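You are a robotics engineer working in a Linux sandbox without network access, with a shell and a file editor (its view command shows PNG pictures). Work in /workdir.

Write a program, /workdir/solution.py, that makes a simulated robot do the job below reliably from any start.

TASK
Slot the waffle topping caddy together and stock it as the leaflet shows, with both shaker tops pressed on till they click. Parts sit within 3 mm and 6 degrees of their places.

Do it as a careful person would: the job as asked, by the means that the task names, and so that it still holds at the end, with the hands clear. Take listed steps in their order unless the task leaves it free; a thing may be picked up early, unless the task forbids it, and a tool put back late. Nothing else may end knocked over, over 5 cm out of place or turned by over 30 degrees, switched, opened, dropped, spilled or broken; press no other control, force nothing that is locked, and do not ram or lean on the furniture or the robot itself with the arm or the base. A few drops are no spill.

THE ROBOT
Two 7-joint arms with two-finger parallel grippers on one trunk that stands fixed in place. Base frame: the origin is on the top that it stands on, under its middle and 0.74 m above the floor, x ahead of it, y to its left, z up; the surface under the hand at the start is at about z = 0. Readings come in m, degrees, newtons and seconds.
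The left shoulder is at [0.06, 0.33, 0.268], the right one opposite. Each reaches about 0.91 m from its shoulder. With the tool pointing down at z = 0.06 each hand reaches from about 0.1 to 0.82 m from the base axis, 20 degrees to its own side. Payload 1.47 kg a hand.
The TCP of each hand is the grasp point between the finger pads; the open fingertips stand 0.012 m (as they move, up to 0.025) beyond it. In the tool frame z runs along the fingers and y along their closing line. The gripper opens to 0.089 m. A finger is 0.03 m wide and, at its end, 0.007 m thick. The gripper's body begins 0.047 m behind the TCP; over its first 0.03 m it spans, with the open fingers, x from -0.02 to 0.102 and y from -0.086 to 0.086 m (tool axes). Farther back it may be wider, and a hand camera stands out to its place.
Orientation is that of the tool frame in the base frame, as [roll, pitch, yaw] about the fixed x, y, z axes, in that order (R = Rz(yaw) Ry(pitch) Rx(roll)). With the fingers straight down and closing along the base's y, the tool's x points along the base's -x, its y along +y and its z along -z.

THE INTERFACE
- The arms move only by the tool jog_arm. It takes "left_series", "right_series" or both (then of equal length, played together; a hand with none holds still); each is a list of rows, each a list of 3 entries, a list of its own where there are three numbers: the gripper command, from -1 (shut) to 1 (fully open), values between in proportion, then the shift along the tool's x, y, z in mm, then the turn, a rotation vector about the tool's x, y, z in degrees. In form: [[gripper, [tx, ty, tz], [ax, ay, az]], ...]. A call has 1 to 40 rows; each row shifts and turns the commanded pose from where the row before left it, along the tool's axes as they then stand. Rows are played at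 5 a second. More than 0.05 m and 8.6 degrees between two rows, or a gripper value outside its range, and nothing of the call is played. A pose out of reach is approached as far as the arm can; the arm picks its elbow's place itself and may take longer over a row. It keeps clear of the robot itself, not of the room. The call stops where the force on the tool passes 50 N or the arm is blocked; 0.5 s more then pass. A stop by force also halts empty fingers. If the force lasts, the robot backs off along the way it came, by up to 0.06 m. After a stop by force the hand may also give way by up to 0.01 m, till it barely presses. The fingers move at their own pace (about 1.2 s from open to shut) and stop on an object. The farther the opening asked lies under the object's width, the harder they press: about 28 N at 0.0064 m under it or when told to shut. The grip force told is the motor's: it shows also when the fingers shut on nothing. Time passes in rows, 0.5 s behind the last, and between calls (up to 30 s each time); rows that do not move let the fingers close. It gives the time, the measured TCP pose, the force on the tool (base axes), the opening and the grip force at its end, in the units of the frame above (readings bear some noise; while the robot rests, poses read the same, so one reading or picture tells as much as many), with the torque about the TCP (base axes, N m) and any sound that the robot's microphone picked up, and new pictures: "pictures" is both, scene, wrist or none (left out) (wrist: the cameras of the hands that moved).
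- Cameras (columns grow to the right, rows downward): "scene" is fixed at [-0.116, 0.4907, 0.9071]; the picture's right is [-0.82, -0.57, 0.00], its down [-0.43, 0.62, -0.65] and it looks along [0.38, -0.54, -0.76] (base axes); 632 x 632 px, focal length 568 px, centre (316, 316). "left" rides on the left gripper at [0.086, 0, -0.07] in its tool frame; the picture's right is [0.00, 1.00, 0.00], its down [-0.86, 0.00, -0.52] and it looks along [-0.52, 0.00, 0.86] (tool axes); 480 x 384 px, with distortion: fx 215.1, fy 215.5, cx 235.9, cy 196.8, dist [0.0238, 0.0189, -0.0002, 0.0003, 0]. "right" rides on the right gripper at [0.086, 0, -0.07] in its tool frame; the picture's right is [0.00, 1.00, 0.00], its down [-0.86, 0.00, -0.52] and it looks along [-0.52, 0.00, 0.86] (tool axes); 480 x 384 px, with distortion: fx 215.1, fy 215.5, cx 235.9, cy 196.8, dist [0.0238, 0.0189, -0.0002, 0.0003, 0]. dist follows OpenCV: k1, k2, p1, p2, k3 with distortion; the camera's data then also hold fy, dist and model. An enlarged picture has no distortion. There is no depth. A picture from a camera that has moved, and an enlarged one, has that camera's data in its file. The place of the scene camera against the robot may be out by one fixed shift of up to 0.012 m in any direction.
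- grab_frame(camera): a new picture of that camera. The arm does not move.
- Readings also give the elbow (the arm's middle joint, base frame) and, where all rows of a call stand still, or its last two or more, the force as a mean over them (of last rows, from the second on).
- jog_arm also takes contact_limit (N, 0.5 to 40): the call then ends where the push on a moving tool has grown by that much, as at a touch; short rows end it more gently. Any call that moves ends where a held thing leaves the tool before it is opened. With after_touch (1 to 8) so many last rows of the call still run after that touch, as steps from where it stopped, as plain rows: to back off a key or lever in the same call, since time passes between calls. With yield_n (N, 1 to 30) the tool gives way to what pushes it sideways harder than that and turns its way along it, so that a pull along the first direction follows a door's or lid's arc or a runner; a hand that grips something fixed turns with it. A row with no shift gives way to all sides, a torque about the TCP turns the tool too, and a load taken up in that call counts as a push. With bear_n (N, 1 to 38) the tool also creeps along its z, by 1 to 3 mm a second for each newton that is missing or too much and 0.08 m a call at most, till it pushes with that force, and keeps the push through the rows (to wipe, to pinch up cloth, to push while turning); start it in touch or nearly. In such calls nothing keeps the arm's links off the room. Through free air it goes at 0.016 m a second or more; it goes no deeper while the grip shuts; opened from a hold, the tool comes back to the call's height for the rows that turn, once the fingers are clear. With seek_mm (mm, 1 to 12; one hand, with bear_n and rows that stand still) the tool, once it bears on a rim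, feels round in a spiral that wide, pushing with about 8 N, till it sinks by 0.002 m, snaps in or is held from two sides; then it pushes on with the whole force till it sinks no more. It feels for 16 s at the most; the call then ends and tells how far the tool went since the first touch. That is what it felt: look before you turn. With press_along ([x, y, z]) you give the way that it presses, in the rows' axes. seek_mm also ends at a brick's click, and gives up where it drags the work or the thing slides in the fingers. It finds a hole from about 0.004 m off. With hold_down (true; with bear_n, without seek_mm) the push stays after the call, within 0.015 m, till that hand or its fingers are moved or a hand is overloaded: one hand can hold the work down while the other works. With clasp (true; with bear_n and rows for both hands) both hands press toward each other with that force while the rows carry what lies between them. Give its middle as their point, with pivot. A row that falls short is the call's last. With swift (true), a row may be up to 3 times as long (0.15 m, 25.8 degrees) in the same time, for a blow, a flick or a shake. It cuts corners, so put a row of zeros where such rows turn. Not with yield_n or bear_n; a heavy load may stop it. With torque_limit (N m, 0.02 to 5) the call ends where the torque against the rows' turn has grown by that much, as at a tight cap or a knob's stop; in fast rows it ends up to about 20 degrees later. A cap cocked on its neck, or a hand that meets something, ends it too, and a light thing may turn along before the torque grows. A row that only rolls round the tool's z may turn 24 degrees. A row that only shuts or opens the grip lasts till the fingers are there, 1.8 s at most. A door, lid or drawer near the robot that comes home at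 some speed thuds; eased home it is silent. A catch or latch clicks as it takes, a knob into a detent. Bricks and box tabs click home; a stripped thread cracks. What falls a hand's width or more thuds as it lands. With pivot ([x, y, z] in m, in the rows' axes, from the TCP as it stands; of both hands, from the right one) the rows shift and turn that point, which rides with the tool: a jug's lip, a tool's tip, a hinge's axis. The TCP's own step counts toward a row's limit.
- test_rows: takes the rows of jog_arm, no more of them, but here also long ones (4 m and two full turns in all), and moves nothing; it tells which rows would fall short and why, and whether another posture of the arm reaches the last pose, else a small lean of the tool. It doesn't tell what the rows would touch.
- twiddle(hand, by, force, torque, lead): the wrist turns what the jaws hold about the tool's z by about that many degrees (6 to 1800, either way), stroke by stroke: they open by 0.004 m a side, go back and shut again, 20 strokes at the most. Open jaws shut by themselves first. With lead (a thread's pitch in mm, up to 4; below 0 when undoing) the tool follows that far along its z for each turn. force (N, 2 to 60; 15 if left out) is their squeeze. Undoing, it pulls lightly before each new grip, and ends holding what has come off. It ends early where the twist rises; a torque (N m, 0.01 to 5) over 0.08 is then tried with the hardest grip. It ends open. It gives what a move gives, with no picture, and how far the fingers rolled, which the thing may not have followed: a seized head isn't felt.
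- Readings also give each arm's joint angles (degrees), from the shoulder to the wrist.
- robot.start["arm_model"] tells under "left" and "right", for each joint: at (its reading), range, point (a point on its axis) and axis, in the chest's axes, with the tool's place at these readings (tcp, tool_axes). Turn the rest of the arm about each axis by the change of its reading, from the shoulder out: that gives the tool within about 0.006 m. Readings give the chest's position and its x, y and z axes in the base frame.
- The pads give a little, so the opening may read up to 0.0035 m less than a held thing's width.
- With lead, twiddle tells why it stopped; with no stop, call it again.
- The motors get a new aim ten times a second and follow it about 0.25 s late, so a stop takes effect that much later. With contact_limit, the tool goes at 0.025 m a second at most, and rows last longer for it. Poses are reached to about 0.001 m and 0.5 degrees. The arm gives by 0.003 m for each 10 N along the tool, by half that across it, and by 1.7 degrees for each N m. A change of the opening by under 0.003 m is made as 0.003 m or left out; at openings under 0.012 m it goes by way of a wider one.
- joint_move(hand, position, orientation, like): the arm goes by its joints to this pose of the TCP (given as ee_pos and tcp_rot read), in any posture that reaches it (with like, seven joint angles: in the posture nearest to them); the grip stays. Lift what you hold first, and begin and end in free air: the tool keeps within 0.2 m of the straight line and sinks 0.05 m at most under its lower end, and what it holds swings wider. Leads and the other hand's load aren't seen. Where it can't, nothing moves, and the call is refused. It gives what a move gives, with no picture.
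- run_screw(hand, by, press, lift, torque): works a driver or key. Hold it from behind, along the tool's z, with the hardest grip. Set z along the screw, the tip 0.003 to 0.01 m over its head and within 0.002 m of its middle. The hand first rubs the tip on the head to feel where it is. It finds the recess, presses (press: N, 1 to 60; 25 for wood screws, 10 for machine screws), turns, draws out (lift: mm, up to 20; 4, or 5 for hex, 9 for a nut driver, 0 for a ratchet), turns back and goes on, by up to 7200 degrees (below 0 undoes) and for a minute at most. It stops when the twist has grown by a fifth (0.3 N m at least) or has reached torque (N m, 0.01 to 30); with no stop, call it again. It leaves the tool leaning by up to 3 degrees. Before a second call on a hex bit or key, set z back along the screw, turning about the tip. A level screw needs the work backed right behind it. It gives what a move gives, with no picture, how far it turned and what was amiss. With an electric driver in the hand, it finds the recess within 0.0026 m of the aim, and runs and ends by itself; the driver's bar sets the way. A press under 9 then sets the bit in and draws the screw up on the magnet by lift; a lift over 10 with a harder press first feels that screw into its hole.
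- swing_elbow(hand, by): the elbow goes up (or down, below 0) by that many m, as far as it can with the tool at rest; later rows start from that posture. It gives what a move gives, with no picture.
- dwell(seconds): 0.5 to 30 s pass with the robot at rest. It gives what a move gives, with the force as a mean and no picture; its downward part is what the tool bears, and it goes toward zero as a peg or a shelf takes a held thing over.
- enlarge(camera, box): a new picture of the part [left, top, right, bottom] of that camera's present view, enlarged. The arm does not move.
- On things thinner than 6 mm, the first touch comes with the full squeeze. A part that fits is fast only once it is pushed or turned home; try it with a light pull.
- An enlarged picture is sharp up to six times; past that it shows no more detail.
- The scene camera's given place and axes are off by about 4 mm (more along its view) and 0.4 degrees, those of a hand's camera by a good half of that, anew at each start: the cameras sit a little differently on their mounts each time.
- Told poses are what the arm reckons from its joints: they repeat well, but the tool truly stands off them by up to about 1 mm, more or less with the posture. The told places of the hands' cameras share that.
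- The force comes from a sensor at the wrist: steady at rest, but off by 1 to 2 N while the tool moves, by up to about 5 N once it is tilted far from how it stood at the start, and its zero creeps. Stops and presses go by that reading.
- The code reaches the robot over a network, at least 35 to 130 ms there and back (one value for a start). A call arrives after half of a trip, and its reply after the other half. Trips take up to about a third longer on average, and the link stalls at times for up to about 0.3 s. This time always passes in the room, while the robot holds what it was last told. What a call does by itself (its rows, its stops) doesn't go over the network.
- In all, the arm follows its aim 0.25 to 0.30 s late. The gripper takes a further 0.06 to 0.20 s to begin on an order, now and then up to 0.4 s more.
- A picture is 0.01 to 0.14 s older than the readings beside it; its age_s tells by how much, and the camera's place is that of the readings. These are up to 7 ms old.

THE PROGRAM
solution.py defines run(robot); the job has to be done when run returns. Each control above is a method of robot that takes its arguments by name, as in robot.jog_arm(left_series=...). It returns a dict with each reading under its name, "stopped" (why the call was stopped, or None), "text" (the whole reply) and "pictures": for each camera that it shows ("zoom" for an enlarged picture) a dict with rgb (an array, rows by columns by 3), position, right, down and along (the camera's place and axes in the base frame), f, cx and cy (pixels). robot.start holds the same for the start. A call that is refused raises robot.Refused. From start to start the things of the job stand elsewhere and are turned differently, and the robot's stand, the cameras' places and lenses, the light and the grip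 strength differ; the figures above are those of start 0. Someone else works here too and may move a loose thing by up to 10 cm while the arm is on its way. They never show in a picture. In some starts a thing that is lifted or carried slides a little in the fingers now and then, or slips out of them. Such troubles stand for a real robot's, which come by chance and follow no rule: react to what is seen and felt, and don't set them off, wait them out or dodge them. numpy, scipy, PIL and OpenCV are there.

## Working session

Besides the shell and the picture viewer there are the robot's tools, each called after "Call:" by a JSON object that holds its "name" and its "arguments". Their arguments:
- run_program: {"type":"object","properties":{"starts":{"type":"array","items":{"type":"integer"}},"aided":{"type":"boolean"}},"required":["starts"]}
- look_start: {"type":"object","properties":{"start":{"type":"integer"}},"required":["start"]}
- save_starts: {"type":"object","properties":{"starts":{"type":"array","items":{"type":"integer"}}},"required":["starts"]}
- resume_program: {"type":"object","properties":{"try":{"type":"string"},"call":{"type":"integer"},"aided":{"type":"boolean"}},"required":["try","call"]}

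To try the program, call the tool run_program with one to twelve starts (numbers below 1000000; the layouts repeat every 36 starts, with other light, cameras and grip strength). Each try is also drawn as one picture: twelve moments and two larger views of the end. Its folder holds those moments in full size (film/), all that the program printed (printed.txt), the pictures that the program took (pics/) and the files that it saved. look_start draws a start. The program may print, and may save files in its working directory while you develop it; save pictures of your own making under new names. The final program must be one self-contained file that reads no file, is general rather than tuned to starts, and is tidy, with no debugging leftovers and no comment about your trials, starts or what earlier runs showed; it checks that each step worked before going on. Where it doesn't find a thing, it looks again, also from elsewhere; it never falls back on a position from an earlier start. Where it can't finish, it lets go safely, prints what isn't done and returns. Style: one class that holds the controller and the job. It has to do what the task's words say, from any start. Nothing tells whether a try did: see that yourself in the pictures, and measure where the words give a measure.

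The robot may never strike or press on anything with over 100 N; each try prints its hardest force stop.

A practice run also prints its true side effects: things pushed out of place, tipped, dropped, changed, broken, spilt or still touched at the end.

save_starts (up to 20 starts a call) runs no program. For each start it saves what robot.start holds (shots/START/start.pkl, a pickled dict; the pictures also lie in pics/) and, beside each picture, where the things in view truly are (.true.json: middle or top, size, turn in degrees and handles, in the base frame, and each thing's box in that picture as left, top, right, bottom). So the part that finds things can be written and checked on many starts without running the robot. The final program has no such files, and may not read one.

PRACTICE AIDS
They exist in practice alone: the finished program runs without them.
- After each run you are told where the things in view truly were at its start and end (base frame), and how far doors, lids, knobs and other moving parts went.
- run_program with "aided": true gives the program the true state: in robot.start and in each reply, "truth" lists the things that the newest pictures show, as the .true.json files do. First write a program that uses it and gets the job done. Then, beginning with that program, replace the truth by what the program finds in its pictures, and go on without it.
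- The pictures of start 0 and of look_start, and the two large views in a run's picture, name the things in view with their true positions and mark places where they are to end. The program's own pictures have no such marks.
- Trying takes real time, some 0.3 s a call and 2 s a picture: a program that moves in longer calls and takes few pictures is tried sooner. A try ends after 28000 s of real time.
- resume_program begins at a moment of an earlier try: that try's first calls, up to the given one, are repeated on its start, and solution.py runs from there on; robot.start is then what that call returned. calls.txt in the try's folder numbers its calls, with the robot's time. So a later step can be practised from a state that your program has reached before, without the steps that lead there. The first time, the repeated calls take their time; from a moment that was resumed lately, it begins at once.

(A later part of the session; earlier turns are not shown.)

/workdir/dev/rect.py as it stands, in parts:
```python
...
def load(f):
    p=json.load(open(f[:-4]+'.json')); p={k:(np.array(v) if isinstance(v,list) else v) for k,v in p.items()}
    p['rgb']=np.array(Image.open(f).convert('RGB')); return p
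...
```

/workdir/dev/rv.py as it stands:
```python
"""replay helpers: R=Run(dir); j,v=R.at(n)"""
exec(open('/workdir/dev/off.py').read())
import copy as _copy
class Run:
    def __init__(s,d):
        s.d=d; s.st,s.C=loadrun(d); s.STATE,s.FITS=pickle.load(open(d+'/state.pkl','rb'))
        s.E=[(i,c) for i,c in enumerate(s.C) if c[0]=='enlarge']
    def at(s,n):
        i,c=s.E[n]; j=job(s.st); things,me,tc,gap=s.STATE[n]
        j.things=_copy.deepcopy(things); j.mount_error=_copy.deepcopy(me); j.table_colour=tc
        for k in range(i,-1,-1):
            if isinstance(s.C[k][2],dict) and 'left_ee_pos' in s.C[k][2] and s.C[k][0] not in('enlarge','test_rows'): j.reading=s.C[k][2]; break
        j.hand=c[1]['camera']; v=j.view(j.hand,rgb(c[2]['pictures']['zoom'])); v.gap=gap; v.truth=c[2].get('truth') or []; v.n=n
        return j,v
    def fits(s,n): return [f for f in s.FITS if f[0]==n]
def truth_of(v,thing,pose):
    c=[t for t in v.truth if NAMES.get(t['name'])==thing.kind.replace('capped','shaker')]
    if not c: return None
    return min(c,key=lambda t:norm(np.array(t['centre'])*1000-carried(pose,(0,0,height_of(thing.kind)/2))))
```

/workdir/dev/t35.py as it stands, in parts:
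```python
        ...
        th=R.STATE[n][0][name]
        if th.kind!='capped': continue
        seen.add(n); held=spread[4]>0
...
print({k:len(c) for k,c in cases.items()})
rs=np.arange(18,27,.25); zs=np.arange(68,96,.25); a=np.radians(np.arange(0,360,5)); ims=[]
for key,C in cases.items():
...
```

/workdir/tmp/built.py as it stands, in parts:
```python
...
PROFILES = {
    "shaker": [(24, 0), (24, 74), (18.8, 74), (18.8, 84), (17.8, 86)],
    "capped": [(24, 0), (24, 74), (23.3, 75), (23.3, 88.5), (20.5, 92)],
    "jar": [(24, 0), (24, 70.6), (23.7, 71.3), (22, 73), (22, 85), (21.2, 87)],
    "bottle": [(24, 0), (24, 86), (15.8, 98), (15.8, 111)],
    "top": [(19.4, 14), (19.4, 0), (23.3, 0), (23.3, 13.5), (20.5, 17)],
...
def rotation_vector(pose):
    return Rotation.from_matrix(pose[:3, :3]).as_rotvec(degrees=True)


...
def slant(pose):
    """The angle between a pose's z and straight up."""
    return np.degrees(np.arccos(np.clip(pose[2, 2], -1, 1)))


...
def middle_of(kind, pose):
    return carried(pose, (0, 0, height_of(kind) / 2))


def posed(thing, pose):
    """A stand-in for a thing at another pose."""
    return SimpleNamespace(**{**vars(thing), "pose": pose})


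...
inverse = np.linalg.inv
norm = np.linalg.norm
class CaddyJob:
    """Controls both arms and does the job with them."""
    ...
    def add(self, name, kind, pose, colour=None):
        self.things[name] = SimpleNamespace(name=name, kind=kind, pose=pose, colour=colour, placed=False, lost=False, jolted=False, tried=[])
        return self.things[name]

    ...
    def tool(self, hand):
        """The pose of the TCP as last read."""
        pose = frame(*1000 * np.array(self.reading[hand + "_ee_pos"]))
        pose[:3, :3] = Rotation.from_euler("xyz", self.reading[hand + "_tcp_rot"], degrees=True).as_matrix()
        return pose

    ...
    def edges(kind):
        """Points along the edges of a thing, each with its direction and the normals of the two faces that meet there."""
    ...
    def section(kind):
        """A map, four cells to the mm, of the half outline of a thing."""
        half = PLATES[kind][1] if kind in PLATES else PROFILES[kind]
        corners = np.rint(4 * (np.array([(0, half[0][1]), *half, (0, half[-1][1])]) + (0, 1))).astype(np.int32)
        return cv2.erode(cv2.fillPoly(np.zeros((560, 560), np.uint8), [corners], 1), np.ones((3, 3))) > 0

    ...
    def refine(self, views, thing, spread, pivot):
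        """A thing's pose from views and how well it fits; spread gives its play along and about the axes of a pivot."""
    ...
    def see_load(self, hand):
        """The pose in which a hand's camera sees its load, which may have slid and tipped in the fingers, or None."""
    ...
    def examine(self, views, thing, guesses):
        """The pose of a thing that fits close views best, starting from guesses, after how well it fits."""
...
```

```bash
cd /workdir && cat dev/t31.py; echo -----; cat dev/t32.py; grep -n "def height_of" -A3 src/00_head.py; grep -n "^PRISMS" -A14 src/00_head.py; grep -n "PROFILES" src/*.py | cut -c1-190
```

```text
exec(open('/workdir/dev/rv.py').read())
from multiprocessing import Pool
import inspect,textwrap
S=open('/workdir/src/40_find.py').read(); a=S.index('    def candidates'); b=S.index('    def colour_volume')
code=textwrap.dedent(S[a:b]).replace("found.append(frame(*places[row, column, :2], foot, best_yaw[row, column]))","found.append((best.max(),places[row, column, :2]))").replace('0.15','0.08')
exec(code)
VAR={'old':[(0,0,0,0,24,5),(0,0,0,0,19,84)],'top':[(0,0,0,0,19,84)],'two':[(0,0,0,0,24,74),(0,0,0,0,19,86)],'mid':[(0,0,0,0,24,50),(0,0,0,0,19,84)]}
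def one(d):
    try: R=Run(d)
    except Exception as e: return None
    N=max(R.STATE); full=[n for n in range(min(N+1,16)) if R.E[n][1][1]['box']==[0,0,480,384]]
    n0=next((f[0] for f in R.FITS if f[1]=='sugar shaker'),N)
    j,_=R.at(n0); V=[R.at(n)[1] for n in full]
    if any(j.glares(h) for h in HANDS): V=[v for v in V if not j.glares(v.hand)]
    T=[np.array(t['centre'][:2])*1000 for v in V for t in v.truth if NAMES.get(t['name'])=='shaker']
    c=j.things['cinnamon shaker'].pose[:2,3]; t=max(T,key=lambda t:norm(t-c))
    out=d[-12:]; res=[]
    for k,p in VAR.items():
        PATTERNS['shaker']=p
        F=candidates(j,V,j.things['sugar shaker'],WORK_AREA)
        tr=[(s,norm(p-t)) for s,p in F if norm(p-t)<20]; fa=[s for s,p in F if norm(p-t)>=20]
        res.append((tr[0][0] if tr else 0,tr[0][1] if tr else 99,max(fa+[0])))
    return out,np.array(res)
D=[d for d in sorted(glob.glob('/workdir/runs/0[345]*')) if int(d.split('/')[-1][:3])>=36]
D=list({d.split('start')[1]:d for d in D}.values())
with Pool(4) as P: O=[o for o in P.map(one,D) if o]
A=np.array([o[1] for o in O]); print(len(O))
for i,k in enumerate(VAR): print(k,'true',np.percentile(A[:,i,0],[0,2,5,10,25,50,100]),'err',np.percentile(A[:,i,1],[50,90,100]),'false',np.percentile(A[:,i,2],[50,75,90,100]),'beaten',(A[:,i,2]>A[:,i,0]).sum())
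-----
exec(open('/workdir/dev/rv.py').read())
R=Run('/workdir/runs/052_start137')
j,_=R.at(207); th=j.things['sugar shaker']; x,y=th.pose[:2,3]; area=((x-240,y-240),(x+240,y+240))
V=[R.at(n)[1] for n in range(203,208)]
G=j.candidates(V,th,area); print([g[:3,3] for g in G])
V=[R.at(n)[1] for n in range(213,218)]
s,p=j.examine(V,th,G[:1]); print(s,p[:3,3],slant(p),j.colour_fit(V,posed(th,p)))
ims=[draw(j,v,th,p) for v in V[:3]]
for r,ns in (('052_start137',(200,201)),):
  R=Run('/workdir/runs/'+r)
  for n in ns:
    j,v=R.at(n); _,name,p0,spread,about,p,q=R.fits(n)[0]; th=posed(j.things[name],p0)
    p,q=j.refine([v,v],th,spread,about); d=inverse(p0)@p; print(n,q,d[:3,3],rotation_vector(d)); ims.append(draw(j,v,th,p))
sheet(ims,3)
265:def height_of(kind):
266-    return PRISMS[kind][-1][-1]
267-
268-
27:PRISMS = {
28-    "base": [(0, 62.5, 102.5, 4, 0, 48), (0, -62.5, 102.5, 4, 0, 48), (98.5, 0, 4, 66, 0, 48), (-98.5, 0, 4, 66, 0, 48)],
29-    "rest": [(0, 0, 80, 77, 0, 21)],
30-    "divider": [(0, 0, 62, 3, 0, 46)],
31-    "board": [(0, 0, 98, 4, 0, 58), (0, 0, 84, 4, 0, 72), (0, 0, 70, 4, 0, 86), (0, 0, 56, 4, 0, 134)],
32-    "sign": [(0, 0, 40, 8.5, 0, 44)],
33-    "bottle": [(0, 0, 0, 0, 24, 92), (0, 0, 0, 0, 16, 111), (0, 0, 0, 0, 6, 130)],
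34-    "jar": [(0, 0, 0, 0, 24, 72), (0, 0, 0, 0, 22, 87)],
35-    "shaker": [(0, 0, 0, 0, 24, 74), (0, 0, 0, 0, 19, 86)],
36-    "top": [(0, 0, 0, 0, 23.3, 17)],
37-    "capped": [(0, 0, 0, 0, 24, 92)],
38-    "leaflet": [(0, 7.4 * i, 215, 102 - 7.4 * i, 0, 26.5 * (i + 1)) for i in range(10)],
39-    "post": [(-33, 0, 102, 30, 0, 80), (10, 0, 0, 0, 48, 80)],
40-    "arm": [(0, 0, 0, 0, 63, 15), (0, 0, 0, 0, 48, 150)],
41-}
src/00_head.py:91:PROFILES = {
src/30_see.py:73:            rings = np.array([np.c_[r * np.cos(angles), r * np.sin(angles), 0 * angles + z] for r, z in PROFILES[kind]])
src/30_see.py:96:        half = PLATES[kind][1] if kind in PLATES else PROFILES[kind]
```

```bash
cd /workdir && sed -e "s/if th.kind!='capped': continue/if th.kind!='shaker': continue/" -e "s/rs=np.arange(18,27,.25); zs=np.arange(68,96,.25)/rs=np.arange(15,27,.25); zs=np.arange(69,92,.25)/" dev/t35.py > dev/t36.py && python dev/t36.py; cat > dev/t37.py <<'E'
exec(open('/workdir/dev/rv.py').read())
from multiprocessing import Pool
VAR={'old':PROFILES['capped'],'a':[(24,0),(24,74),(23.3,75),(23.3,86.2),(20.9,90)],'b':[(24,0),(24,75),(23.3,75.3),(23.3,86.2),(20.9,90)],'c':[(24,0),(24,73),(23.3,75),(23.3,86.2),(20.9,90)]}
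def one(d):
    R=Run(d); seen=set(); out=[]
    for n,name,p0,spread,about,p,q in R.FITS:
        if n in seen or 'shaker' not in name or 'top' in name or not spread[4]: continue
        if R.STATE[n][0][name].kind!='capped': continue
        seen.add(n); j,v=R.at(n); th=j.things[name]; j.load[j.hand]=th
        first=np.allclose(th.pose,th.origin,atol=.3)
        if first: g=inverse(th.pose)@v.tool; k=0
        k+=1
        if k>5: continue
        th.pose=v.tool@inverse(g); j.look_at=lambda *a,**k:v; row=[]
        for key,pr in VAR.items():
            PROFILES['capped']=pr; CaddyJob.edges.cache_clear(); CaddyJob.section.cache_clear()
            s=j.see_load(j.hand); e=inverse(th.pose)@s; q=j.refine([v],posed(th,s),(.5,.5,.5,0,0,0),s)[1]
            row.append(f"{e[0,3]:5.1f}{e[2,3]:5.1f}{rotation_vector(e)[1]:5.1f} q{q:.2f}")
        out.append(f"{d[-3:]} {n} {name[:3]} {'*' if first else ' '} "+' |'.join(row))
    return out
with Pool(4) as P:
    for o in P.map(one,sorted(glob.glob('/workdir/runs/062*'))): print('\n'.join(o))
E
python dev/t37.py
```

```text
{'held': 17, 'free': 68}
held [(19.75, 69.25, 0.38), (26.25, 69.5, 0.61), (15.25, 70.25, 0.39), (26.75, 70.25, 0.6), (16.25, 74.5, 0.43), (19.0, 74.75, 0.51), (24.25, 75.25, 0.57), (18.5, 77.25, 0.42), (19.75, 78.25, 0.44), (26.75, 78.5, 0.44), (24.5, 81.0, 0.35), (23.0, 82.25, 0.36), (26.75, 83.75, 0.36), (17.5, 85.75, 0.59), (26.75, 86.0, 0.35)]
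free [(24.75, 69.0, 0.66), (19.0, 74.75, 0.47), (24.25, 75.25, 0.62), (19.5, 79.5, 0.45), (17.5, 85.5, 0.42), (24.0, 88.25, 0.36)]
171 204 sug *   0.8 -1.2  0.6 q0.67 |  0.3  0.2  0.1 q0.75 |  0.9  0.3 -0.1 q0.83 |  0.7  0.2 -0.0 q0.81
171 205 sug    -1.5 -1.1  1.7 q0.66 | -0.8  0.1  0.6 q0.76 | -0.6  0.3  0.7 q0.79 | -0.7  0.2  0.7 q0.79
171 224 cin *   0.6 -1.4  0.5 q0.53 | -0.8 -0.2  0.3 q0.55 |  1.0  0.3 -0.1 q0.61 |  0.8  0.2 -0.1 q0.61
171 225 cin     0.5  2.8  0.5 q0.51 | -0.9 -0.1  0.3 q0.54 | -0.7  0.0  0.6 q0.55 | -0.7 -0.0  0.5 q0.55
171 227 cin     0.4  2.3  0.2 q0.52 | -0.8 -0.1  0.3 q0.54 | -0.6  0.1  0.6 q0.56 | -0.7  0.0  0.5 q0.55
171 229 cin     0.7  3.0  0.5 q0.53 | -0.8 -0.1  0.2 q0.54 | -0.5  0.1  0.5 q0.56 | -0.6  0.0  0.4 q0.56
171 231 cin     0.5  2.3  0.2 q0.52 | -0.7 -0.2  0.2 q0.54 | -0.5  0.0  0.5 q0.56 | -0.6 -0.0  0.3 q0.56
171 256 cin *  -1.3 -1.3  1.3 q0.53 | -0.9 -0.1  0.5 q0.60 | -0.8  0.1  0.6 q0.60 | -0.8  0.0  0.6 q0.61
171 257 cin    -1.4 -1.4  1.4 q0.49 | -0.9 -0.1  0.5 q0.55 | -0.7  0.0  0.6 q0.56 | -0.8 -0.0  0.5 q0.57
171 258 cin    -1.4 -1.3  1.4 q0.51 | -0.9 -0.0  0.5 q0.58 | -0.7  0.2  0.6 q0.60 | -0.7  0.1  0.6 q0.60
171 259 cin    -1.3 -1.3  1.3 q0.54 | -0.8 -0.0  0.5 q0.61 | -0.6  0.2  0.6 q0.63 | -0.7  0.1  0.5 q0.64
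183 192 sug *  -0.9 -1.3  1.1 q0.66 | -2.4 -0.0  1.0 q0.76 | -0.2  0.3  0.3 q0.80 | -1.4  0.1  0.7 q0.80
183 193 sug    -2.6 -1.6  1.7 q0.66 | -1.8 -0.0  0.6 q0.78 | -1.5  0.2  0.8 q0.79 | -1.6  0.1  0.8 q0.79
183 213 cin *  -0.0 -0.8  0.9 q0.47 | -0.8  0.3  0.6 q0.54 |  0.3  0.5  0.2 q0.58 |  0.2  0.5  0.2 q0.57
183 214 cin    -1.0 -0.7  1.4 q0.54 | -0.5  0.4  0.5 q0.60 | -0.4  0.5  0.6 q0.62 | -0.5  0.5  0.5 q0.62
185 197 sug *  -0.6 -1.3  0.7 q0.70 | -0.8 -0.1  0.2 q0.82 | -0.2  0.1 -0.0 q0.86 | -0.3  0.1  0.0 q0.87
185 198 sug    -1.7 -1.2  1.4 q0.71 | -1.3 -0.3  0.4 q0.82 | -1.2 -0.1  0.4 q0.84 | -1.2 -0.2  0.4 q0.85
185 214 cin *  -0.7 -1.5  0.4 q0.47 | -1.1 -0.3 -0.0 q0.53 | -0.2 -0.2 -0.4 q0.56 | -0.6 -0.3 -0.2 q0.56
185 215 cin    -1.7 -1.3  1.1 q0.53 | -1.4 -0.3  0.1 q0.61 | -1.2  0.0  0.3 q0.62 | -1.3 -0.2  0.2 q0.63
201 210 sug *   0.7 -1.3  0.6 q0.74 | -0.4  0.1  0.3 q0.79 |  0.7  0.4  0.1 q0.89 |  0.6  0.4  0.1 q0.88
201 211 sug     0.6  2.9  0.7 q0.69 | -0.8  0.1  0.5 q0.80 | -0.5  0.3  0.7 q0.83 | -0.7  0.2  0.6 q0.82
201 219 sug *   0.4 -1.2  0.3 q0.72 | -0.9  0.1  0.1 q0.79 |  0.4  0.4 -0.1 q0.85 |  0.3  0.4 -0.2 q0.84
201 220 sug    -1.8 -1.5  1.2 q0.65 | -1.2  0.1  0.3 q0.77 | -1.0  0.3  0.5 q0.80 | -1.1  0.2  0.4 q0.78
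201 239 cin *   0.6 -1.2  0.6 q0.53 |  0.4  0.2  0.0 q0.56 |  0.9  0.4 -0.1 q0.62 |  0.9  0.3 -0.1 q0.62
201 240 cin    -1.7 -1.1  1.8 q0.50 | -1.1 -0.1  0.5 q0.57 | -0.7  0.4  0.9 q0.60 | -0.8  0.2  0.7 q0.59
201 242 cin    -1.6 -1.0  1.8 q0.49 | -1.0  0.0  0.5 q0.57 | -0.7  0.5  0.9 q0.59 | -0.7  0.4  0.8 q0.59
201 244 cin    -1.7 -1.3  1.7 q0.49 | -1.1 -0.1  0.4 q0.57 | -0.7  0.4  0.8 q0.59 | -0.7  0.3  0.7 q0.59
201 246 cin    -1.7 -1.2  1.7 q0.49 | -1.1 -0.2  0.4 q0.57 | -0.7  0.3  0.8 q0.59 | -0.8  0.2  0.6 q0.59
201 271 cin *  -2.7 -2.1  1.3 q0.51 | -1.5 -0.2  0.4 q0.59 | -1.3 -0.0  0.6 q0.61 | -1.4 -0.1  0.5 q0.61
201 272 cin    -2.6 -1.8  1.5 q0.52 | -1.6 -0.3  0.4 q0.57 | -1.4 -0.0  0.7 q0.60 | -1.4 -0.0  0.6 q0.59
201 273 cin    -0.4  1.7  0.1 q0.53 | -1.4 -0.3  0.3 q0.57 | -1.2 -0.1  0.5 q0.59 | -1.3 -0.1  0.4 q0.59
201 274 cin    -2.5 -2.1  1.2 q0.48 | -1.2 -0.2  0.3 q0.56 | -1.0  0.0  0.5 q0.59 | -1.1 -0.0  0.4 q0.58
201 276 cin    -2.5 -2.3  1.0 q0.47 | -1.2 -0.2  0.2 q0.54 | -1.0 -0.1  0.4 q0.58 | -1.1 -0.1  0.4 q0.57
201 305 cin *  -2.6 -2.0  1.4 q0.52 | -1.7 -0.3  0.4 q0.59 | -1.5 -0.0  0.7 q0.61 | -1.6 -0.1  0.6 q0.62
201 306 cin    -2.5 -1.8  1.4 q0.49 | -1.6 -0.2  0.4 q0.56 | -1.3  0.1  0.7 q0.59 | -1.4 -0.1  0.5 q0.59
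201 307 cin     0.2  3.0  0.5 q0.53 | -1.5 -0.3  0.3 q0.56 | -1.2 -0.1  0.5 q0.58 | -1.2 -0.1  0.5 q0.58
201 309 cin    -2.6 -2.3  1.1 q0.49 | -1.5 -0.3  0.2 q0.57 | -1.1 -0.0  0.5 q0.58 | -1.2 -0.1  0.4 q0.59
201 311 cin    -2.4 -2.2  1.0 q0.46 | -1.2 -0.2  0.2 q0.55 | -1.0 -0.0  0.4 q0.57 | -1.1 -0.1  0.3 q0.57
201 338 cin *  -1.9 -1.4  1.2 q0.50 | -1.3  0.0  0.4 q0.58 | -1.1  0.1  0.4 q0.59 | -1.2  0.1  0.4 q0.60
201 339 cin    -2.0 -1.4  1.3 q0.52 | -1.4 -0.1  0.4 q0.58 | -1.3  0.1  0.5 q0.59 | -1.4 -0.1  0.4 q0.59
201 340 cin    -1.7 -1.2  1.3 q0.51 | -1.2 -0.1  0.3 q0.58 | -1.1  0.1  0.5 q0.60 | -1.1  0.1  0.4 q0.60
201 341 cin    -1.7 -1.3  1.2 q0.53 | -1.2 -0.1  0.3 q0.60 | -1.1  0.0  0.4 q0.62 | -1.1  0.0  0.4 q0.63
```

```bash
cd /workdir && ls -t dev | head -14; cat dev/exj.py; echo ----; cat dev/stand.py; echo ----; cat dev/held.py; nproc
```

```text
t37.py
t36.py
t35.py
t34.py
t33.py
x12.py
exj.py
stand.py
held.py
plain.py
x11.py
mc.py
t32.py
t31.py
exec(open('/workdir/dev/rv.py').read())
from multiprocessing import Pool
cv2.setNumThreads(1)
OLD=[(24, 0), (24, 71), (22, 73), (22, 85), (20.7, 87)]; NEW=[(24,0),(24,70.6),(23.7,71.3),(22,73),(22,85),(21.2,87)]
def one(d):
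    out=[]
    try:
        EX=pickle.load(open(d+'/ex.pkl','rb')); EX=EX[0] if isinstance(EX,tuple) else EX
        EX=[e for e in EX if 'jar' in e[1] and len(e[0])>1]
        if not EX: return []
        R=Run(d)
    except Exception as e: return []
    for ns,name,guesses,s,p in EX[:2]:
        V=[R.at(n) for n in ns]; j=V[-1][0]; V=[v for _,v in V]; t=j.things[name]; row=[d[-12:],name[:4],ns[0]]
        for prof in (OLD,NEW):
            PROFILES['jar']=prof; CaddyJob.edges.cache_clear(); CaddyJob.section.cache_clear()
            s2,p2=j.examine(V,t,guesses); T=[x for v in V for x in v.truth if x['name']==name]
            row+=['| %.2f sl %3.0f'%(s2,slant(p2))]+(['err %.1f true %s'%(norm(middle_of('jar',p2)-np.array(T[-1]['centre'])*1000),T[-1]['tilt'])] if T else [])
        out.append(row)
    return out
for rows in Pool(2).imap(one,sorted(glob.glob('/workdir/runs/0[345]*'))):
    for r in rows: print(*r,flush=True)
----
"""stand.py RUN... : refits the single views of standing round things; errors along the tool's x, y"""
exec(open('/workdir/dev/rv.py').read())
from multiprocessing import Pool
cv2.setNumThreads(1)
exec(os.environ.get('PRE',''))
KINDS=os.environ.get('KINDS','jar bottle shaker capped').split()
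def one(d):
    R=Run(d); out=[]
    for n,name,p0,spread,pivot,p,q in R.FITS:
        if name not in STOCK or STOCK[name][0] not in KINDS or len(R.fits(n))>1 or fallen(p0): continue
        j,v=R.at(n); t=j.things[name]; t.pose=p0; p2,q2=j.refine([v],t,spread,pivot); T=truth_of(v,t,p2)
        if T is None: continue
        e=(carried(p2,(0,0,43))-np.array(T['centre'])*1000)@frame(yaw=bearing(v.tool[:,0]))[:3,:3]
        out.append((name,'far' if spread[0]==14 else 'pick' if spread[0]==10 else 'check',e[0],e[1],q2,d[-12:],n))
    return out
D=sorted(sum((glob.glob(f'/workdir/runs/{r}_*') for r in sys.argv[1:]),[]))
A=sum(Pool(2).map(one,D,1),[])
for k in STOCK:
    for w in('far','pick','check'):
        S=np.array([a[2:5] for a in A if a[:2]==(k,w)])
        if len(S):
            g=norm(S[:,:2],axis=1)<(9 if w=='far' else 4); print(' ',k,w,g.sum(),'mean',S[g,:2].mean(0),'std',S[g,:2].std(0),'q',np.percentile(S[g,2],[0,10,50]),'wrong',np.sort(S[~g,2]))
----
"""held.py RUN... : replays the chain of held fits of round things; compares with the truth"""
exec(open('/workdir/dev/rv.py').read())
from multiprocessing import Pool
cv2.setNumThreads(1)
exec(os.environ.get('PRE',''))
KINDS=os.environ.get('KINDS','jar bottle shaker capped').split()
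def chains(d):
    R=Run(d); L=[l.split() for l in open(d+'/log.txt')]; out=[]; cur=None
    for l in L:
        if len(l)>1 and l[1]=='CHOOSE': cur=[]; out.append(cur)
        elif len(l)>3 and l[3] in('held','see') and cur is not None and len(R.fits(int(l[1][1:])))>=3:
            n=int(l[1][1:])
            if n not in cur: cur.append(n)
    return R,[c for c in out if len(c)>1]
def one(d):
    try: R,CH=chains(d)
    except FileNotFoundError: return []
    res=[]
    for ch in CH:
        name=R.fits(ch[0])[0][1]; j,v=R.at(ch[0]); t=j.things[name]
        if t.kind not in KINDS or fallen(t.pose): continue
        h=j.hand; j.load[h]=t; j.look_at=lambda *a:v; j.tool=lambda h:v.tool
        rel0=inverse(v.tool)@t.pose; t.distortion=np.eye(4)
        s=j.see_load(h); dist=np.eye(4) if s is None else inverse(t.pose)@s
        T=truth_of(v,t,t.pose)
        if T is None: continue
        c0=carried(inverse(v.tool),np.array(T['centre'])*1000); rel=rel0
        for n in ch[1:]:
            j,v=R.at(n); t=j.things[name]; j.load[h]=t; j.look_at=lambda *a:v; j.tool=lambda h:v.tool
            t.pose=v.tool@rel; t.distortion=dist
            try: j.measure_grasp(h); ok=1
            except RuntimeError: ok=0
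            rel=inverse(v.tool)@t.pose; e=inverse(rel0)@rel; T=truth_of(v,t,t.pose)
            if T is None: continue
            true=(carried(inverse(v.tool),np.array(T['centre'])*1000)-c0)@rel0[:3,:3]; mid=(0,0,height_of(t.kind)/2)
            res.append((d[-12:],name,ch[0],n,ok,true,T['tilt'],carried(e,mid)-mid,e[:3,3],rotation_vector(e)[1],rotation_vector(dist)[1],slant(t.pose)))
            if not ok: break
    return res
if __name__=='__main__':
    D=sorted(sum((glob.glob(f'/workdir/runs/{r}_*') for r in sys.argv[2:]),[]))
    A=sum(Pool(os.cpu_count()).map(one,D,1),[]); pickle.dump(A,open(f'/workdir/tmp/held_{sys.argv[1]}.pkl','wb'))
    still=[a for a in A if norm(a[5])<2]; moved=[a for a in A if norm(a[5])>=2]
    P=np.abs([a[9] for a in still]); F=np.abs([a[8][0] for a in still])
    print(len(still),'still; pitch>1,2,4:',[(P>x).sum() for x in(1,2,4)],'foot>.5,1,2:',[(F>x).sum() for x in(.5,1,2)],'rms',np.sqrt(np.mean(P**2)).round(2),np.sqrt(np.mean(F**2)).round(2),'fail',sum(not a[4] for a in still))
    for k in STOCK:
        S=[a for a in still if a[1]==k]; S and print('  ',k,len(S),sum(abs(a[9])>1.5 for a in S),'distortion pitch',np.percentile([a[10] for a in S],[2,16,50,84,98]))
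    seen=set()
    for a in moved:
        if (a[0],a[2]) not in seen: print(*a[:5],'true',a[5],a[6],'est',a[7],round(a[9],1),'slant',round(a[11],1))
        seen.add((a[0],a[2]))
2
```

```bash
cd /workdir && cat > dev/ext.py <<'E'
exec(open('/workdir/dev/rv.py').read())
from multiprocessing import Pool
cv2.setNumThreads(1)
OLD={'shaker':[(24, 0), (24, 74), (18.8, 74), (18.8, 84), (17.8, 86)],'top':[(19.4, 14), (19.4, 0), (23.3, 0), (23.3, 13.5), (20.5, 17)],'capped':[(24, 0), (24, 74), (23.3, 75), (23.3, 88.5), (20.5, 92)]}
NEW={'shaker':[(24, 0), (24, 75), (18.8, 75), (18.8, 84), (17.6, 85.8)],'top':[(19.4, 12), (19.4, 0), (23.3, 0), (23.3, 11.2), (20.9, 15)],'capped':[(24,0),(24,75),(23.3,75.3),(23.3,86.2),(20.9,90)]}
def one(d):
    out=[]
    try:
        EX=pickle.load(open(d+'/ex.pkl','rb')); EX=EX[0] if isinstance(EX,tuple) else EX
        EX=[e for e in EX if 'shaker' in e[1] and len(e[0])>1]
        if not EX: return []
        R=Run(d)
    except Exception as e: return []
    cnt={}
    for ns,name,guesses,s,p in EX:
        cnt[name]=cnt.get(name,0)+1
        if cnt[name]>2: continue
        try: V=[R.at(n) for n in ns]; j=V[-1][0]; V=[v for _,v in V]; t=j.things[name]; row=[d[-12:],name[:4],t.kind,ns[0]]
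        except Exception: continue
        for prof in (OLD,NEW):
            PROFILES.update(prof); CaddyJob.edges.cache_clear(); CaddyJob.section.cache_clear()
            s2,p2=j.examine(V,t,guesses); T=[x for x in (truth_of(v,t,p2) for v in V) if x]
            T.sort(key=lambda x:-norm(middle_of(t.kind,p2)-np.array(x['centre'])*1000))
            row+=['| %.2f sl %3.0f'%(s2,slant(p2))]+(['err %.1f true %s'%(norm(middle_of(t.kind,p2)-np.array(T[-1]['centre'])*1000),T[-1]['tilt'])] if T else [])
        out.append(row)
    return out
for rows in Pool(2).imap(one,sorted(glob.glob('/workdir/runs/0[3456]*'))):
    for r in rows: print(*r,flush=True)
E
timeout 570 python dev/ext.py; grep -n "def resting\|def lying\|def attitudes\|def examine\|def body_points" src/*.py
```

```text
/030_start72 cinn shaker 124 | 0.37 sl   0 err 0.6 true 0 | 0.38 sl   0 err 0.6 true 0
/030_start73 firs top 142 | 0.57 sl 180 err 1.4 true 180 | 0.61 sl 180 err 1.2 true 180
/030_start73 firs top 162 | 0.60 sl 180 err 1.6 true 180 | 0.65 sl 180 err 1.4 true 180
/030_start75 cinn shaker 132 | 0.27 sl   0 err 1.6 true 0 | 0.27 sl   0 err 0.8 true 0
/030_start75 seco top 166 | 0.52 sl 180 err 2.2 true 180 | 0.57 sl 180 err 2.3 true 180
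/030_start75 seco top 196 | 0.56 sl 180 err 2.2 true 180 | 0.59 sl 180 err 2.1 true 180
/030_start76 firs top 238 | 0.35 sl 180 err 3.7 true 180 | 0.38 sl 180 err 3.3 true 180
/030_start76 firs top 256 | 0.36 sl 180 err 1.7 true 180 | 0.40 sl 180 err 3.1 true 180
/031_start43 firs top 63 | 0.58 sl 180 err 1.1 true 180 | 0.61 sl 180 err 0.8 true 180
/031_start43 suga shaker 205 | 0.37 sl  90 err 2.5 true 90 | 0.36 sl  90 err 2.0 true 90
/032_start40 seco top 59 | 0.16 sl 180 err 448.5 true 0 | 0.16 sl 180 err 447.8 true 0
/032_start40 seco top 64 | 0.15 sl 180 err 552.7 true 0 | 0.15 sl 180 err 552.7 true 0
/032_start43 firs top 63 | 0.48 sl 180 err 1.7 true 180 | 0.49 sl 180 err 1.1 true 180
/032_start43 firs top 83 | 0.31 sl 180 err 7.9 true 180 | 0.42 sl 180 err 7.9 true 180
/032_start43 suga shaker 107 | 0.24 sl  90 err 3.6 true 90 | 0.29 sl  90 err 4.4 true 90
/032_start43 suga shaker 117 | 0.28 sl  90 err 4.2 true 90 | 0.26 sl  90 err 3.1 true 90
/032_start44 firs top 69 | 0.33 sl 176 err 0.7 true 180 | 0.35 sl 180 err 0.5 true 180
/032_start44 firs top 99 | 0.37 sl 180 err 4.3 true 180 | 0.37 sl 180 err 4.9 true 180
/032_start44 suga shaker 199 | 0.38 sl  90 err 4.0 true 90 | 0.33 sl  90 err 1.0 true 90
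/032_start44 suga shaker 213 | 0.10 sl   6 err 70.7 true 90 | 0.08 sl  17 err 88.2 true 90
/033_start43 firs top 62 | 0.45 sl 180 err 1.9 true 180 | 0.46 sl 180 err 1.8 true 180
/033_start43 firs top 83 | 0.52 sl 180 err 1.1 true 180 | 0.57 sl 180 err 0.9 true 180
/033_start43 suga shaker 252 | 0.35 sl  90 err 2.8 true 90 | 0.36 sl  90 err 2.8 true 90
/033_start44 firs top 60 | 0.19 sl 180 err 131.4 true 134 | 0.19 sl 180 err 131.3 true 134
/033_start44 firs top 65 | 0.16 sl 180 err 10.5 true 134 | 0.17 sl 180 err 6.7 true 134
/033_start44 suga shaker 130 | 0.51 sl  90 err 2.2 true 90 | 0.54 sl  90 err 1.3 true 90
/033_start47 seco top 76 | 0.51 sl 180 err 2.0 true 180 | 0.52 sl 180 err 1.8 true 180
/035_start37 firs top 68 | 0.47 sl 180 err 0.7 true 180 | 0.50 sl 180 err 0.5 true 180
/036_start48 seco top 60 | 0.42 sl 180 err 0.8 true 180 | 0.42 sl 180 err 0.7 true 180
/036_start50 seco top 59 | 0.43 sl 180 err 1.3 true 180 | 0.46 sl 180 err 1.0 true 180
/038_start97 suga shaker 117 | 0.55 sl   0 err 0.7 true 0 | 0.59 sl   0 err 0.7 true 0
/038_start97 suga shaker 129 | 0.52 sl  90 err 1.2 true 90 | 0.58 sl  90 err 0.6 true 90
039_start108 cinn shaker 130 | 0.47 sl   0 err 0.8 true 0 | 0.50 sl   0 err 0.1 true 0
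040_start115 suga shaker 137 | 0.41 sl   0 err 2.1 true 0 | 0.39 sl   0 err 1.6 true 0
040_start115 cinn shaker 162 | 0.24 sl  90 err 2.2 true 90 | 0.27 sl  90 err 1.7 true 90
040_start115 cinn shaker 167 | 0.06 sl   0 err 139.5 true 90 | 0.06 sl   0 err 140.7 true 90
040_start116 suga shaker 236 | 0.45 sl   0 err 1.3 true 0 | 0.43 sl   0 err 1.2 true 0
040_start116 suga shaker 249 | 0.29 sl  90 err 7.4 true 90 | 0.27 sl  90 err 8.5 true 90
040_start117 suga shaker 135 | 0.28 sl  90 err 1.8 true 90 | 0.32 sl  90 err 1.6 true 90
040_start117 seco top 205 | 0.38 sl 180 err 0.6 true 180 | 0.41 sl 180 err 0.6 true 180
040_start119 cinn shaker 181 | 0.33 sl   0 err 0.9 true 0 | 0.33 sl   0 err 0.8 true 0
040_start119 firs top 221 | 0.44 sl 180 err 1.6 true 180 | 0.52 sl 180 err 1.3 true 180
041_start114 cinn shaker 177 | 0.50 sl   0 err 0.8 true 0 | 0.55 sl   0 err 0.4 true 0
041_start116 suga shaker 130 | 0.48 sl  90 err 0.7 true 90 | 0.55 sl  90 err 0.3 true 90
041_start117 suga shaker 135 | 0.52 sl  90 err 0.7 true 90 | 0.55 sl  90 err 0.5 true 90
041_start118 suga shaker 156 | 0.49 sl   0 err 1.1 true 0 | 0.48 sl   0 err 1.1 true 0
041_start118 cinn shaker 178 | 0.36 sl  90 err 1.2 true 90 | 0.38 sl  90 err 0.7 true 90
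042_start124 cinn shaker 239 | 0.09 sl 160 err 53.2 true 0 | 0.08 sl 161 err 52.2 true 0
042_start124 cinn shaker 244 | 0.27 sl   0 err 1.6 true 0 | 0.27 sl   0 err 1.8 true 0
042_start124 firs top 337 | 0.34 sl 180 err 1.5 true 180 | 0.35 sl 180 err 1.8 true 180
042_start125 suga shaker 175 | 0.48 sl   0 err 0.4 true 0 | 0.49 sl   0 err 0.3 true 0
042_start127 seco top 232 | 0.53 sl 180 err 1.7 true 180 | 0.56 sl 180 err 1.6 true 180
042_start127 seco top 248 | 0.53 sl 180 err 1.9 true 180 | 0.59 sl 180 err 1.6 true 180
052_start128 cinn shaker 129 | 0.49 sl   0 err 0.8 true 0 | 0.52 sl   0 err 0.6 true 0
052_start137 suga capped 208 | 0.03 sl  13 err 267.8 true 0 | 0.17 sl   0 err 297.2 true 0
052_start137 suga capped 213 | 0.00 sl   0 err 36.8 true 0 | 0.00 sl   0 err 36.8 true 0
054_start144 seco top 139 | 0.05 sl 180 err 43.5 true 0 | 0.01 sl 177 err 45.4 true 0
054_start144 seco top 144 | 0.09 sl 180 err 210.9 true 0 | 0.06 sl 180 err 211.1 true 0
055_start152 cinn shaker 128 | 0.40 sl   0 err 0.9 true 0 | 0.38 sl   0 err 1.0 true 0
src/20_plan.py:23:    def body_points(kind):
src/20_plan.py:251:    def attitudes(self, thing):
src/20_plan.py:256:        def resting(pose):
src/40_find.py:177:    def examine(self, views, thing, guesses):
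```

```bash
cd /workdir && sed -n 145,215p src/40_find.py; grep -n "self.edges(" src/*.py | cut -c1-160; python - <<'E'
exec(open('/workdir/dev/rv.py').read())
for r,n in (('030_start73',142),('040_start119',221),('042_start127',232)):
    R=Run('/workdir/runs/'+r); j,v=R.at(n); print([(t['foot_top_z'],t['size'] if 'size' in t else 0,t['tilt']) for t in v.truth if t['name']=='shaker top'])
E
```

```text
            better = rated > scores
            places[better], spins[better], scores[better] = trial[0][better], trial[1][better], rated[better]
        found = []
        for index in np.argsort(-scores):
            pose = frame(*places[index]) @ turn(*rotation_vector(spins[index])) @ frame(*-middle)
            if all(norm(pose[:3, 3] - other[:3, 3]) > 12 for other in found):
                found.append(pose)
        return found[:3]

    def colour_fit(self, views, thing):
        """The share of a thing's skin that shows the colour that it should."""
        points, inside, white = self.probes(thing.kind, 2500)
        agreement = [0]
        for view in views:
            near_side = np.sign(carried(inverse(thing.pose), view.told[:3, 3])[1])
            skin = points[inside] + (0, near_side * (PLATES[thing.kind][0] / 2 if thing.kind in PLATES else 0), 0)
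            rgb = self.sample(view.rgb, self.pixels(view, carried(inverse(self.camera(view)) @ thing.pose, skin))[None])[0]
            right = np.abs(self.likeness(view.hand, rgb, thing.colour) - white[inside] * (thing.colour != "white"))
            agreement.extend(right[~self.hidden(view, thing, thing.pose, skin)])
        return np.mean(agreement)

    def upended(self, kind, pose):
        return pose @ frame(z=self.edges(kind)[:, 0, 2].max()) @ turn(0, 180, 0)

    def grounded(self, kind, pose):
        """A thing's pose brought down or up onto the floor under it, if that is near."""
        points = carried(pose, self.edges(kind)[:, 0])
        lowest = frame(*points[points[:, 2].argmin()])
        in_rest = np.all(np.abs((inverse(self.things["rest"].pose) @ pose)[:2, 3]) < 70) and not fallen(pose)
        drop = lowest[2, 3] - (FLOOR if self.in_caddy(lowest) and kind != "base" else REST_FLOOR * in_rest)
        return shifted(pose, z=-drop * (drop < 6))

    def examine(self, views, thing, guesses):
        """The pose of a thing that fits close views best, starting from guesses, after how well it fits."""
        def refit(spread):
            pose, quality = self.refine(views, trial, spread, frame(*middle_of(thing.kind, trial.pose)))
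            trial.pose = pose @ frame(yaw=bearing(-pose[2]) * (thing.kind in ROUND))
            lowest = carried(pose, self.edges(thing.kind)[:, 0])[:, 2].min()
            return quality * (1 + pose[2, 2] / 12) * ramp(lowest, -12, -4)

        trial, fits = posed(thing, None), [(0.0, thing.pose)]
        for trial.pose in guesses if len(views) > 1 else []:
            for spread in ((10, 10, 12, 0, 0, 0), (8,) * 6, (8, 8, 8, 0, 0, 0)):
                refit(spread)
            fits.append((refit((8,) * 6) * self.colour_fit(views, trial), trial.pose))
            trial.pose = levelled(thing.kind, trial.pose)
            fits.append((1.1 * refit((3, 3, 4, 0, 0, 2)) * self.colour_fit(views, trial), trial.pose))
        return max(fits, key=lambda fit: fit[0])

    def overlook(self, hand, pose, twist=0.0):
        """Takes a hand high up, in front of the robot's mast, to where its camera looks down on a place."""
        azimuth, distance, _ = self.polar(hand, pose)
        azimuth, radius = MIRROR[hand] * min(MIRROR[hand] * azimuth, 80), np.clip(distance, 260, 480)
        lean = -np.clip((distance - radius) / 8, 0, 25)
        return self.fly(hand, self.around_shoulder(hand, azimuth, radius, 370, twist) @ pointing_down(lean))

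    def nearest_hand(self, pose):
        loaded = [hand for hand in HANDS if self.load[hand]]
        return min(loaded or HANDS, key=lambda hand: self.polar(hand, pose)[1] + 200 * (hand != self.hand))

    def find(self, thing, poses, aside=0.0):
        """Looks, from above or from aside, whether a thing is at one of some poses."""
        last_seen = thing.pose
        for pose in poses:
            self.note(thing, pose)
            self.use(self.nearest_hand(pose))
            if self.overlook(self.hand, shifted(pose, y=aside)) and self.locate(self.hand, thing, 14, 5):
                thing.lost = False
                return True
        self.note(thing, last_seen)
        return False
src/20_plan.py:257:            return shifted(pose, z=-carried(pose, self.edges(thing.kind)[:, 0])[:, 2].min())
src/30_see.py:123:        points, along, one, other = self.edges(thing.kind).transpose(1, 0, 2)
src/40_find.py:116:        corners = self.edges(kind)[:, 0]
src/40_find.py:167:        return pose @ frame(z=self.edges(kind)[:, 0, 2].max()) @ turn(0, 180, 0)
src/40_find.py:171:        points = carried(pose, self.edges(kind)[:, 0])
src/40_find.py:182:            lowest = carried(pose, self.edges(thing.kind)[:, 0])[:, 2].min()
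src/50_job.py:252:        prisms, body = self.prisms((thing.name,)), carried(thing.pose, self.edges(thing.kind)[::2, 0])
[([0.0, 0.017], [0.047, 0.047, 0.017], 0), ([0.0, 0.017], [0.047, 0.047, 0.017], 180)]
[([0.0, 0.017], [0.047, 0.047, 0.017], 0), ([0.0, 0.017], [0.047, 0.047, 0.017], 180)]
[([0.0, 0.017], [0.047, 0.047, 0.017], 180), ([0.083, 0.1], [0.047, 0.047, 0.017], 0)]
```

```bash
cd /workdir && N="PROFILES['shaker']=[(24, 0), (24, 75), (18.8, 75), (18.8, 84), (17.6, 85.8)]"; export KINDS=shaker; time python dev/stand.py 052 053 055; PRE="$N" python dev/stand.py 052 053 055; python dev/held.py a 052 053 055 | cut -c1-170; PRE="$N" python dev/held.py b 052 053 055 | cut -c1-170
```

```text
  sugar shaker far 38 mean [ 0.72 -0.16] std [1.81 2.16] q [0.49 0.54 0.64] wrong [0.01 0.08 0.08 0.08]
  sugar shaker pick 66 mean [-0.47 -0.03] std [0.48 0.47] q [0.52 0.59 0.66] wrong []
  sugar shaker check 108 mean [-0.49 -0.09] std [0.57 0.52] q [0.63 0.65 0.84] wrong []
  cinnamon shaker far 37 mean [0.07 0.13] std [1.59 2.08] q [0.48 0.51 0.56] wrong []
  cinnamon shaker pick 70 mean [-0.59  0.03] std [0.5  0.44] q [0.49 0.51 0.55] wrong [0.1 0.1]
  cinnamon shaker check 97 mean [-0.35 -0.05] std [0.42 0.44] q [0.5  0.54 0.64] wrong []
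  sugar shaker far 38 mean [ 0.77 -0.13] std [1.82 2.16] q [0.5  0.59 0.67] wrong [0.01 0.06 0.07 0.08]
  sugar shaker pick 66 mean [-0.29 -0.02] std [0.49 0.47] q [0.58 0.65 0.72] wrong []
  sugar shaker check 108 mean [-0.32 -0.09] std [0.55 0.52] q [0.69 0.72 0.86] wrong []
  cinnamon shaker far 37 mean [0.19 0.14] std [1.55 2.07] q [0.5  0.53 0.56] wrong []
  cinnamon shaker pick 70 mean [-0.31  0.04] std [0.53 0.43] q [0.55 0.56 0.6 ] wrong [0.09 0.09]
  cinnamon shaker check 97 mean [-0.21 -0.04] std [0.42 0.44] q [0.53 0.58 0.65] wrong []
218 still; pitch>1,2,4: [np.int64(0), np.int64(0), np.int64(0)] foot>.5,1,2: [np.int64(3), np.int64(0), np.int64(0)] rms 0.1 0.16 fail 0
   sugar shaker 136 0 distortion pitch [-0.34 -0.24 -0.08  0.06  0.59]
   cinnamon shaker 82 0 distortion pitch [-0.34 -0.15 -0.    0.21  0.31]
052_start130 cinnamon shaker 171 172 1 true [ 0.12  0.27 -6.22] 0 est [-0.05 -0.15 -5.83] 0.2 slant 0.1
052_start137 sugar shaker 134 137 1 true [-0.1   1.93 -0.85] 0 est [ 0.06 -0.07  0.02] 0.1 slant 0.2
052_start139 cinnamon shaker 121 122 1 true [ -0.01  -0.8  -13.22] 1 est [  0.93   0.11 -13.75] -0.0 slant 0.2
053_start129 sugar shaker 118 121 1 true [ 0.42 -0.76 -5.75] 0 est [-0.06 -0.04 -5.5 ] 0.3 slant 0.5
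053_start137 sugar shaker 124 127 1 true [ 0.98 -1.72 -0.54] 0 est [0.19 0.   0.19] 0.2 slant 0.6
053_start146 sugar shaker 137 138 1 true [ 1.71 -0.62 -1.06] 1 est [0.1  0.13 0.07] 0.1 slant 0.2
053_start146 cinnamon shaker 145 148 1 true [ 0.15 -2.    0.2 ] 0 est [-0.22  0.11 -0.2 ] 0.1 slant 0.0
055_start153 cinnamon shaker 119 120 1 true [-2.03  0.76  0.12] 0 est [-0.17  0.02 -0.21] -0.1 slant 0.0
055_start154 cinnamon shaker 115 116 1 true [ 0.83 -0.01 -6.76] 0 est [-0.06  0.13 -7.04] 0.0 slant 0.3
055_start155 cinnamon shaker 131 132 1 true [ 0.69  0.1  -6.56] 0 est [-0.03  0.05 -6.06] 0.2 slant 0.6
218 still; pitch>1,2,4: [np.int64(0), np.int64(0), np.int64(0)] foot>.5,1,2: [np.int64(0), np.int64(0), np.int64(0)] rms 0.08 0.11 fail 0
   sugar shaker 136 0 distortion pitch [0.16 0.26 0.41 0.61 0.83]
   cinnamon shaker 82 0 distortion pitch [0.17 0.33 0.51 0.73 0.79]
052_start130 cinnamon shaker 171 172 1 true [ 0.12  0.27 -6.22] 0 est [-0.13 -0.06 -5.86] 0.1 slant 0.0
052_start137 sugar shaker 134 137 1 true [-0.1   1.93 -0.85] 0 est [-0.05 -0.04 -0.11] -0.0 slant 0.2
052_start139 cinnamon shaker 121 122 1 true [ -0.01  -0.8  -13.22] 1 est [  0.88  -0.04 -13.66] -0.1 slant 0.3
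053_start129 sugar shaker 118 121 1 true [ 0.42 -0.76 -5.75] 0 est [-0.06 -0.03 -5.41] 0.3 slant 0.5
053_start137 sugar shaker 124 127 1 true [ 0.98 -1.72 -0.54] 0 est [0.07 0.05 0.1 ] 0.1 slant 0.6
053_start146 sugar shaker 137 138 1 true [ 1.71 -0.62 -1.06] 1 est [0.01 0.02 0.02] 0.0 slant 0.2
053_start146 cinnamon shaker 145 148 1 true [ 0.15 -2.    0.2 ] 0 est [-0.15  0.09 -0.16] 0.0 slant 0.0
055_start153 cinnamon shaker 119 120 1 true [-2.03  0.76  0.12] 0 est [-0.12 -0.02 -0.19] 0.0 slant 0.1
055_start154 cinnamon shaker 115 116 1 true [ 0.83 -0.01 -6.76] 0 est [-0.25  0.01 -7.12] -0.0 slant 0.3
055_start155 cinnamon shaker 131 132 1 true [ 0.69  0.1  -6.56] 0 est [-0.22 -0.05 -6.13] 0.3 slant 0.6
real	0m14.502s
user	0m25.297s
sys	0m0.920s
```

```bash
cd /workdir && cat dev/ed.py; grep -n "def carry" -A24 src/*.py | cut -d- -f3- | cut -c1-170; grep -n "def lift" -A4 src/*.py | cut -c1-170; grep -n "distortion" src/*.py | cut -c1-140
```

```text
def sub(p,a,b):
    p='/workdir/'+(p if '/' in p else 'src/'+p); s=open(p).read(); assert s.count(a)==1,(p,s.count(a),a); open(p,'w').write(s.replace(a,b))
def between(p,a,b,new):
    p='/workdir/'+(p if '/' in p else 'src/'+p); s=open(p).read(); i=s.index(a); k=s.index(b,i+1) if b else len(s); open(p,'w').write(s[:i]+new+s[k:])
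src/20_plan.py:151:    def carry(self, hand, pose):
        """Takes a load to a pose, and makes sure that it hasn't slid in the fingers before it passes near or over anything."""
        way = apart(pose, self.aim[hand]) > 40 and min(slant(pose), slant(self.aim[hand])) > 140 and self.low_way(hand, pose)
        if not way or not self.reaches(hand, way):
            return self.hoist(hand, pose)
        thing = self.load[hand]
        body, prisms = carried(inverse(self.tool(hand)) @ thing.pose, self.body_points(thing.kind)), self.prisms((thing.name,))
        room = [self.separation(carried(step, body), prisms)[0].min() for step in way]
        stops = [0]
        for index in range(3, len(way)):
            comes_near = index > stops[-1] + 5 and 4 <= min(room[index - 1:index + 3]) and room[index] < 40
            if comes_near or room[index] < 4 <= room[index - 1]:
                stops.append(index)
        for first, last in zip(stops, [*stops[1:], None]):
            if first and norm((self.measure_grasp(hand) - thing.held.grasp)[:3, 3]) > 11:
                raise RuntimeError(f"the {thing.name} has slid in the {hand} hand")
            self.go(hand, way[first:last], 35)

    def envelope(self, hand):
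        """The points of a hand and of what it holds, in the tool frame."""
        thing = self.load[hand]
        if thing:
            return self.loaded_points(thing.kind, inverse(thing.pose) @ self.tool(hand), thing.held.width)
        return self.hand_points(self.opening[hand])

src/10_motion.py:77:    def lift(self, hand, height, stride=10.0):
src/10_motion.py-78-        self.go(hand, [shifted(self.aim[hand], z=height)], stride)
src/10_motion.py-79-
src/10_motion.py-80-    def set_fingers(self, hand, opening):
src/10_motion.py-81-        self.opening[hand] = opening
src/30_see.py:297:        thing.pose = shifted(thing.pose, z=-20) if pose is None else pose @ inverse(thing.distortion)
src/50_job.py:95:        thing.distortion = np.eye(4) if seen is None else inverse(thing.pose) @ seen
```

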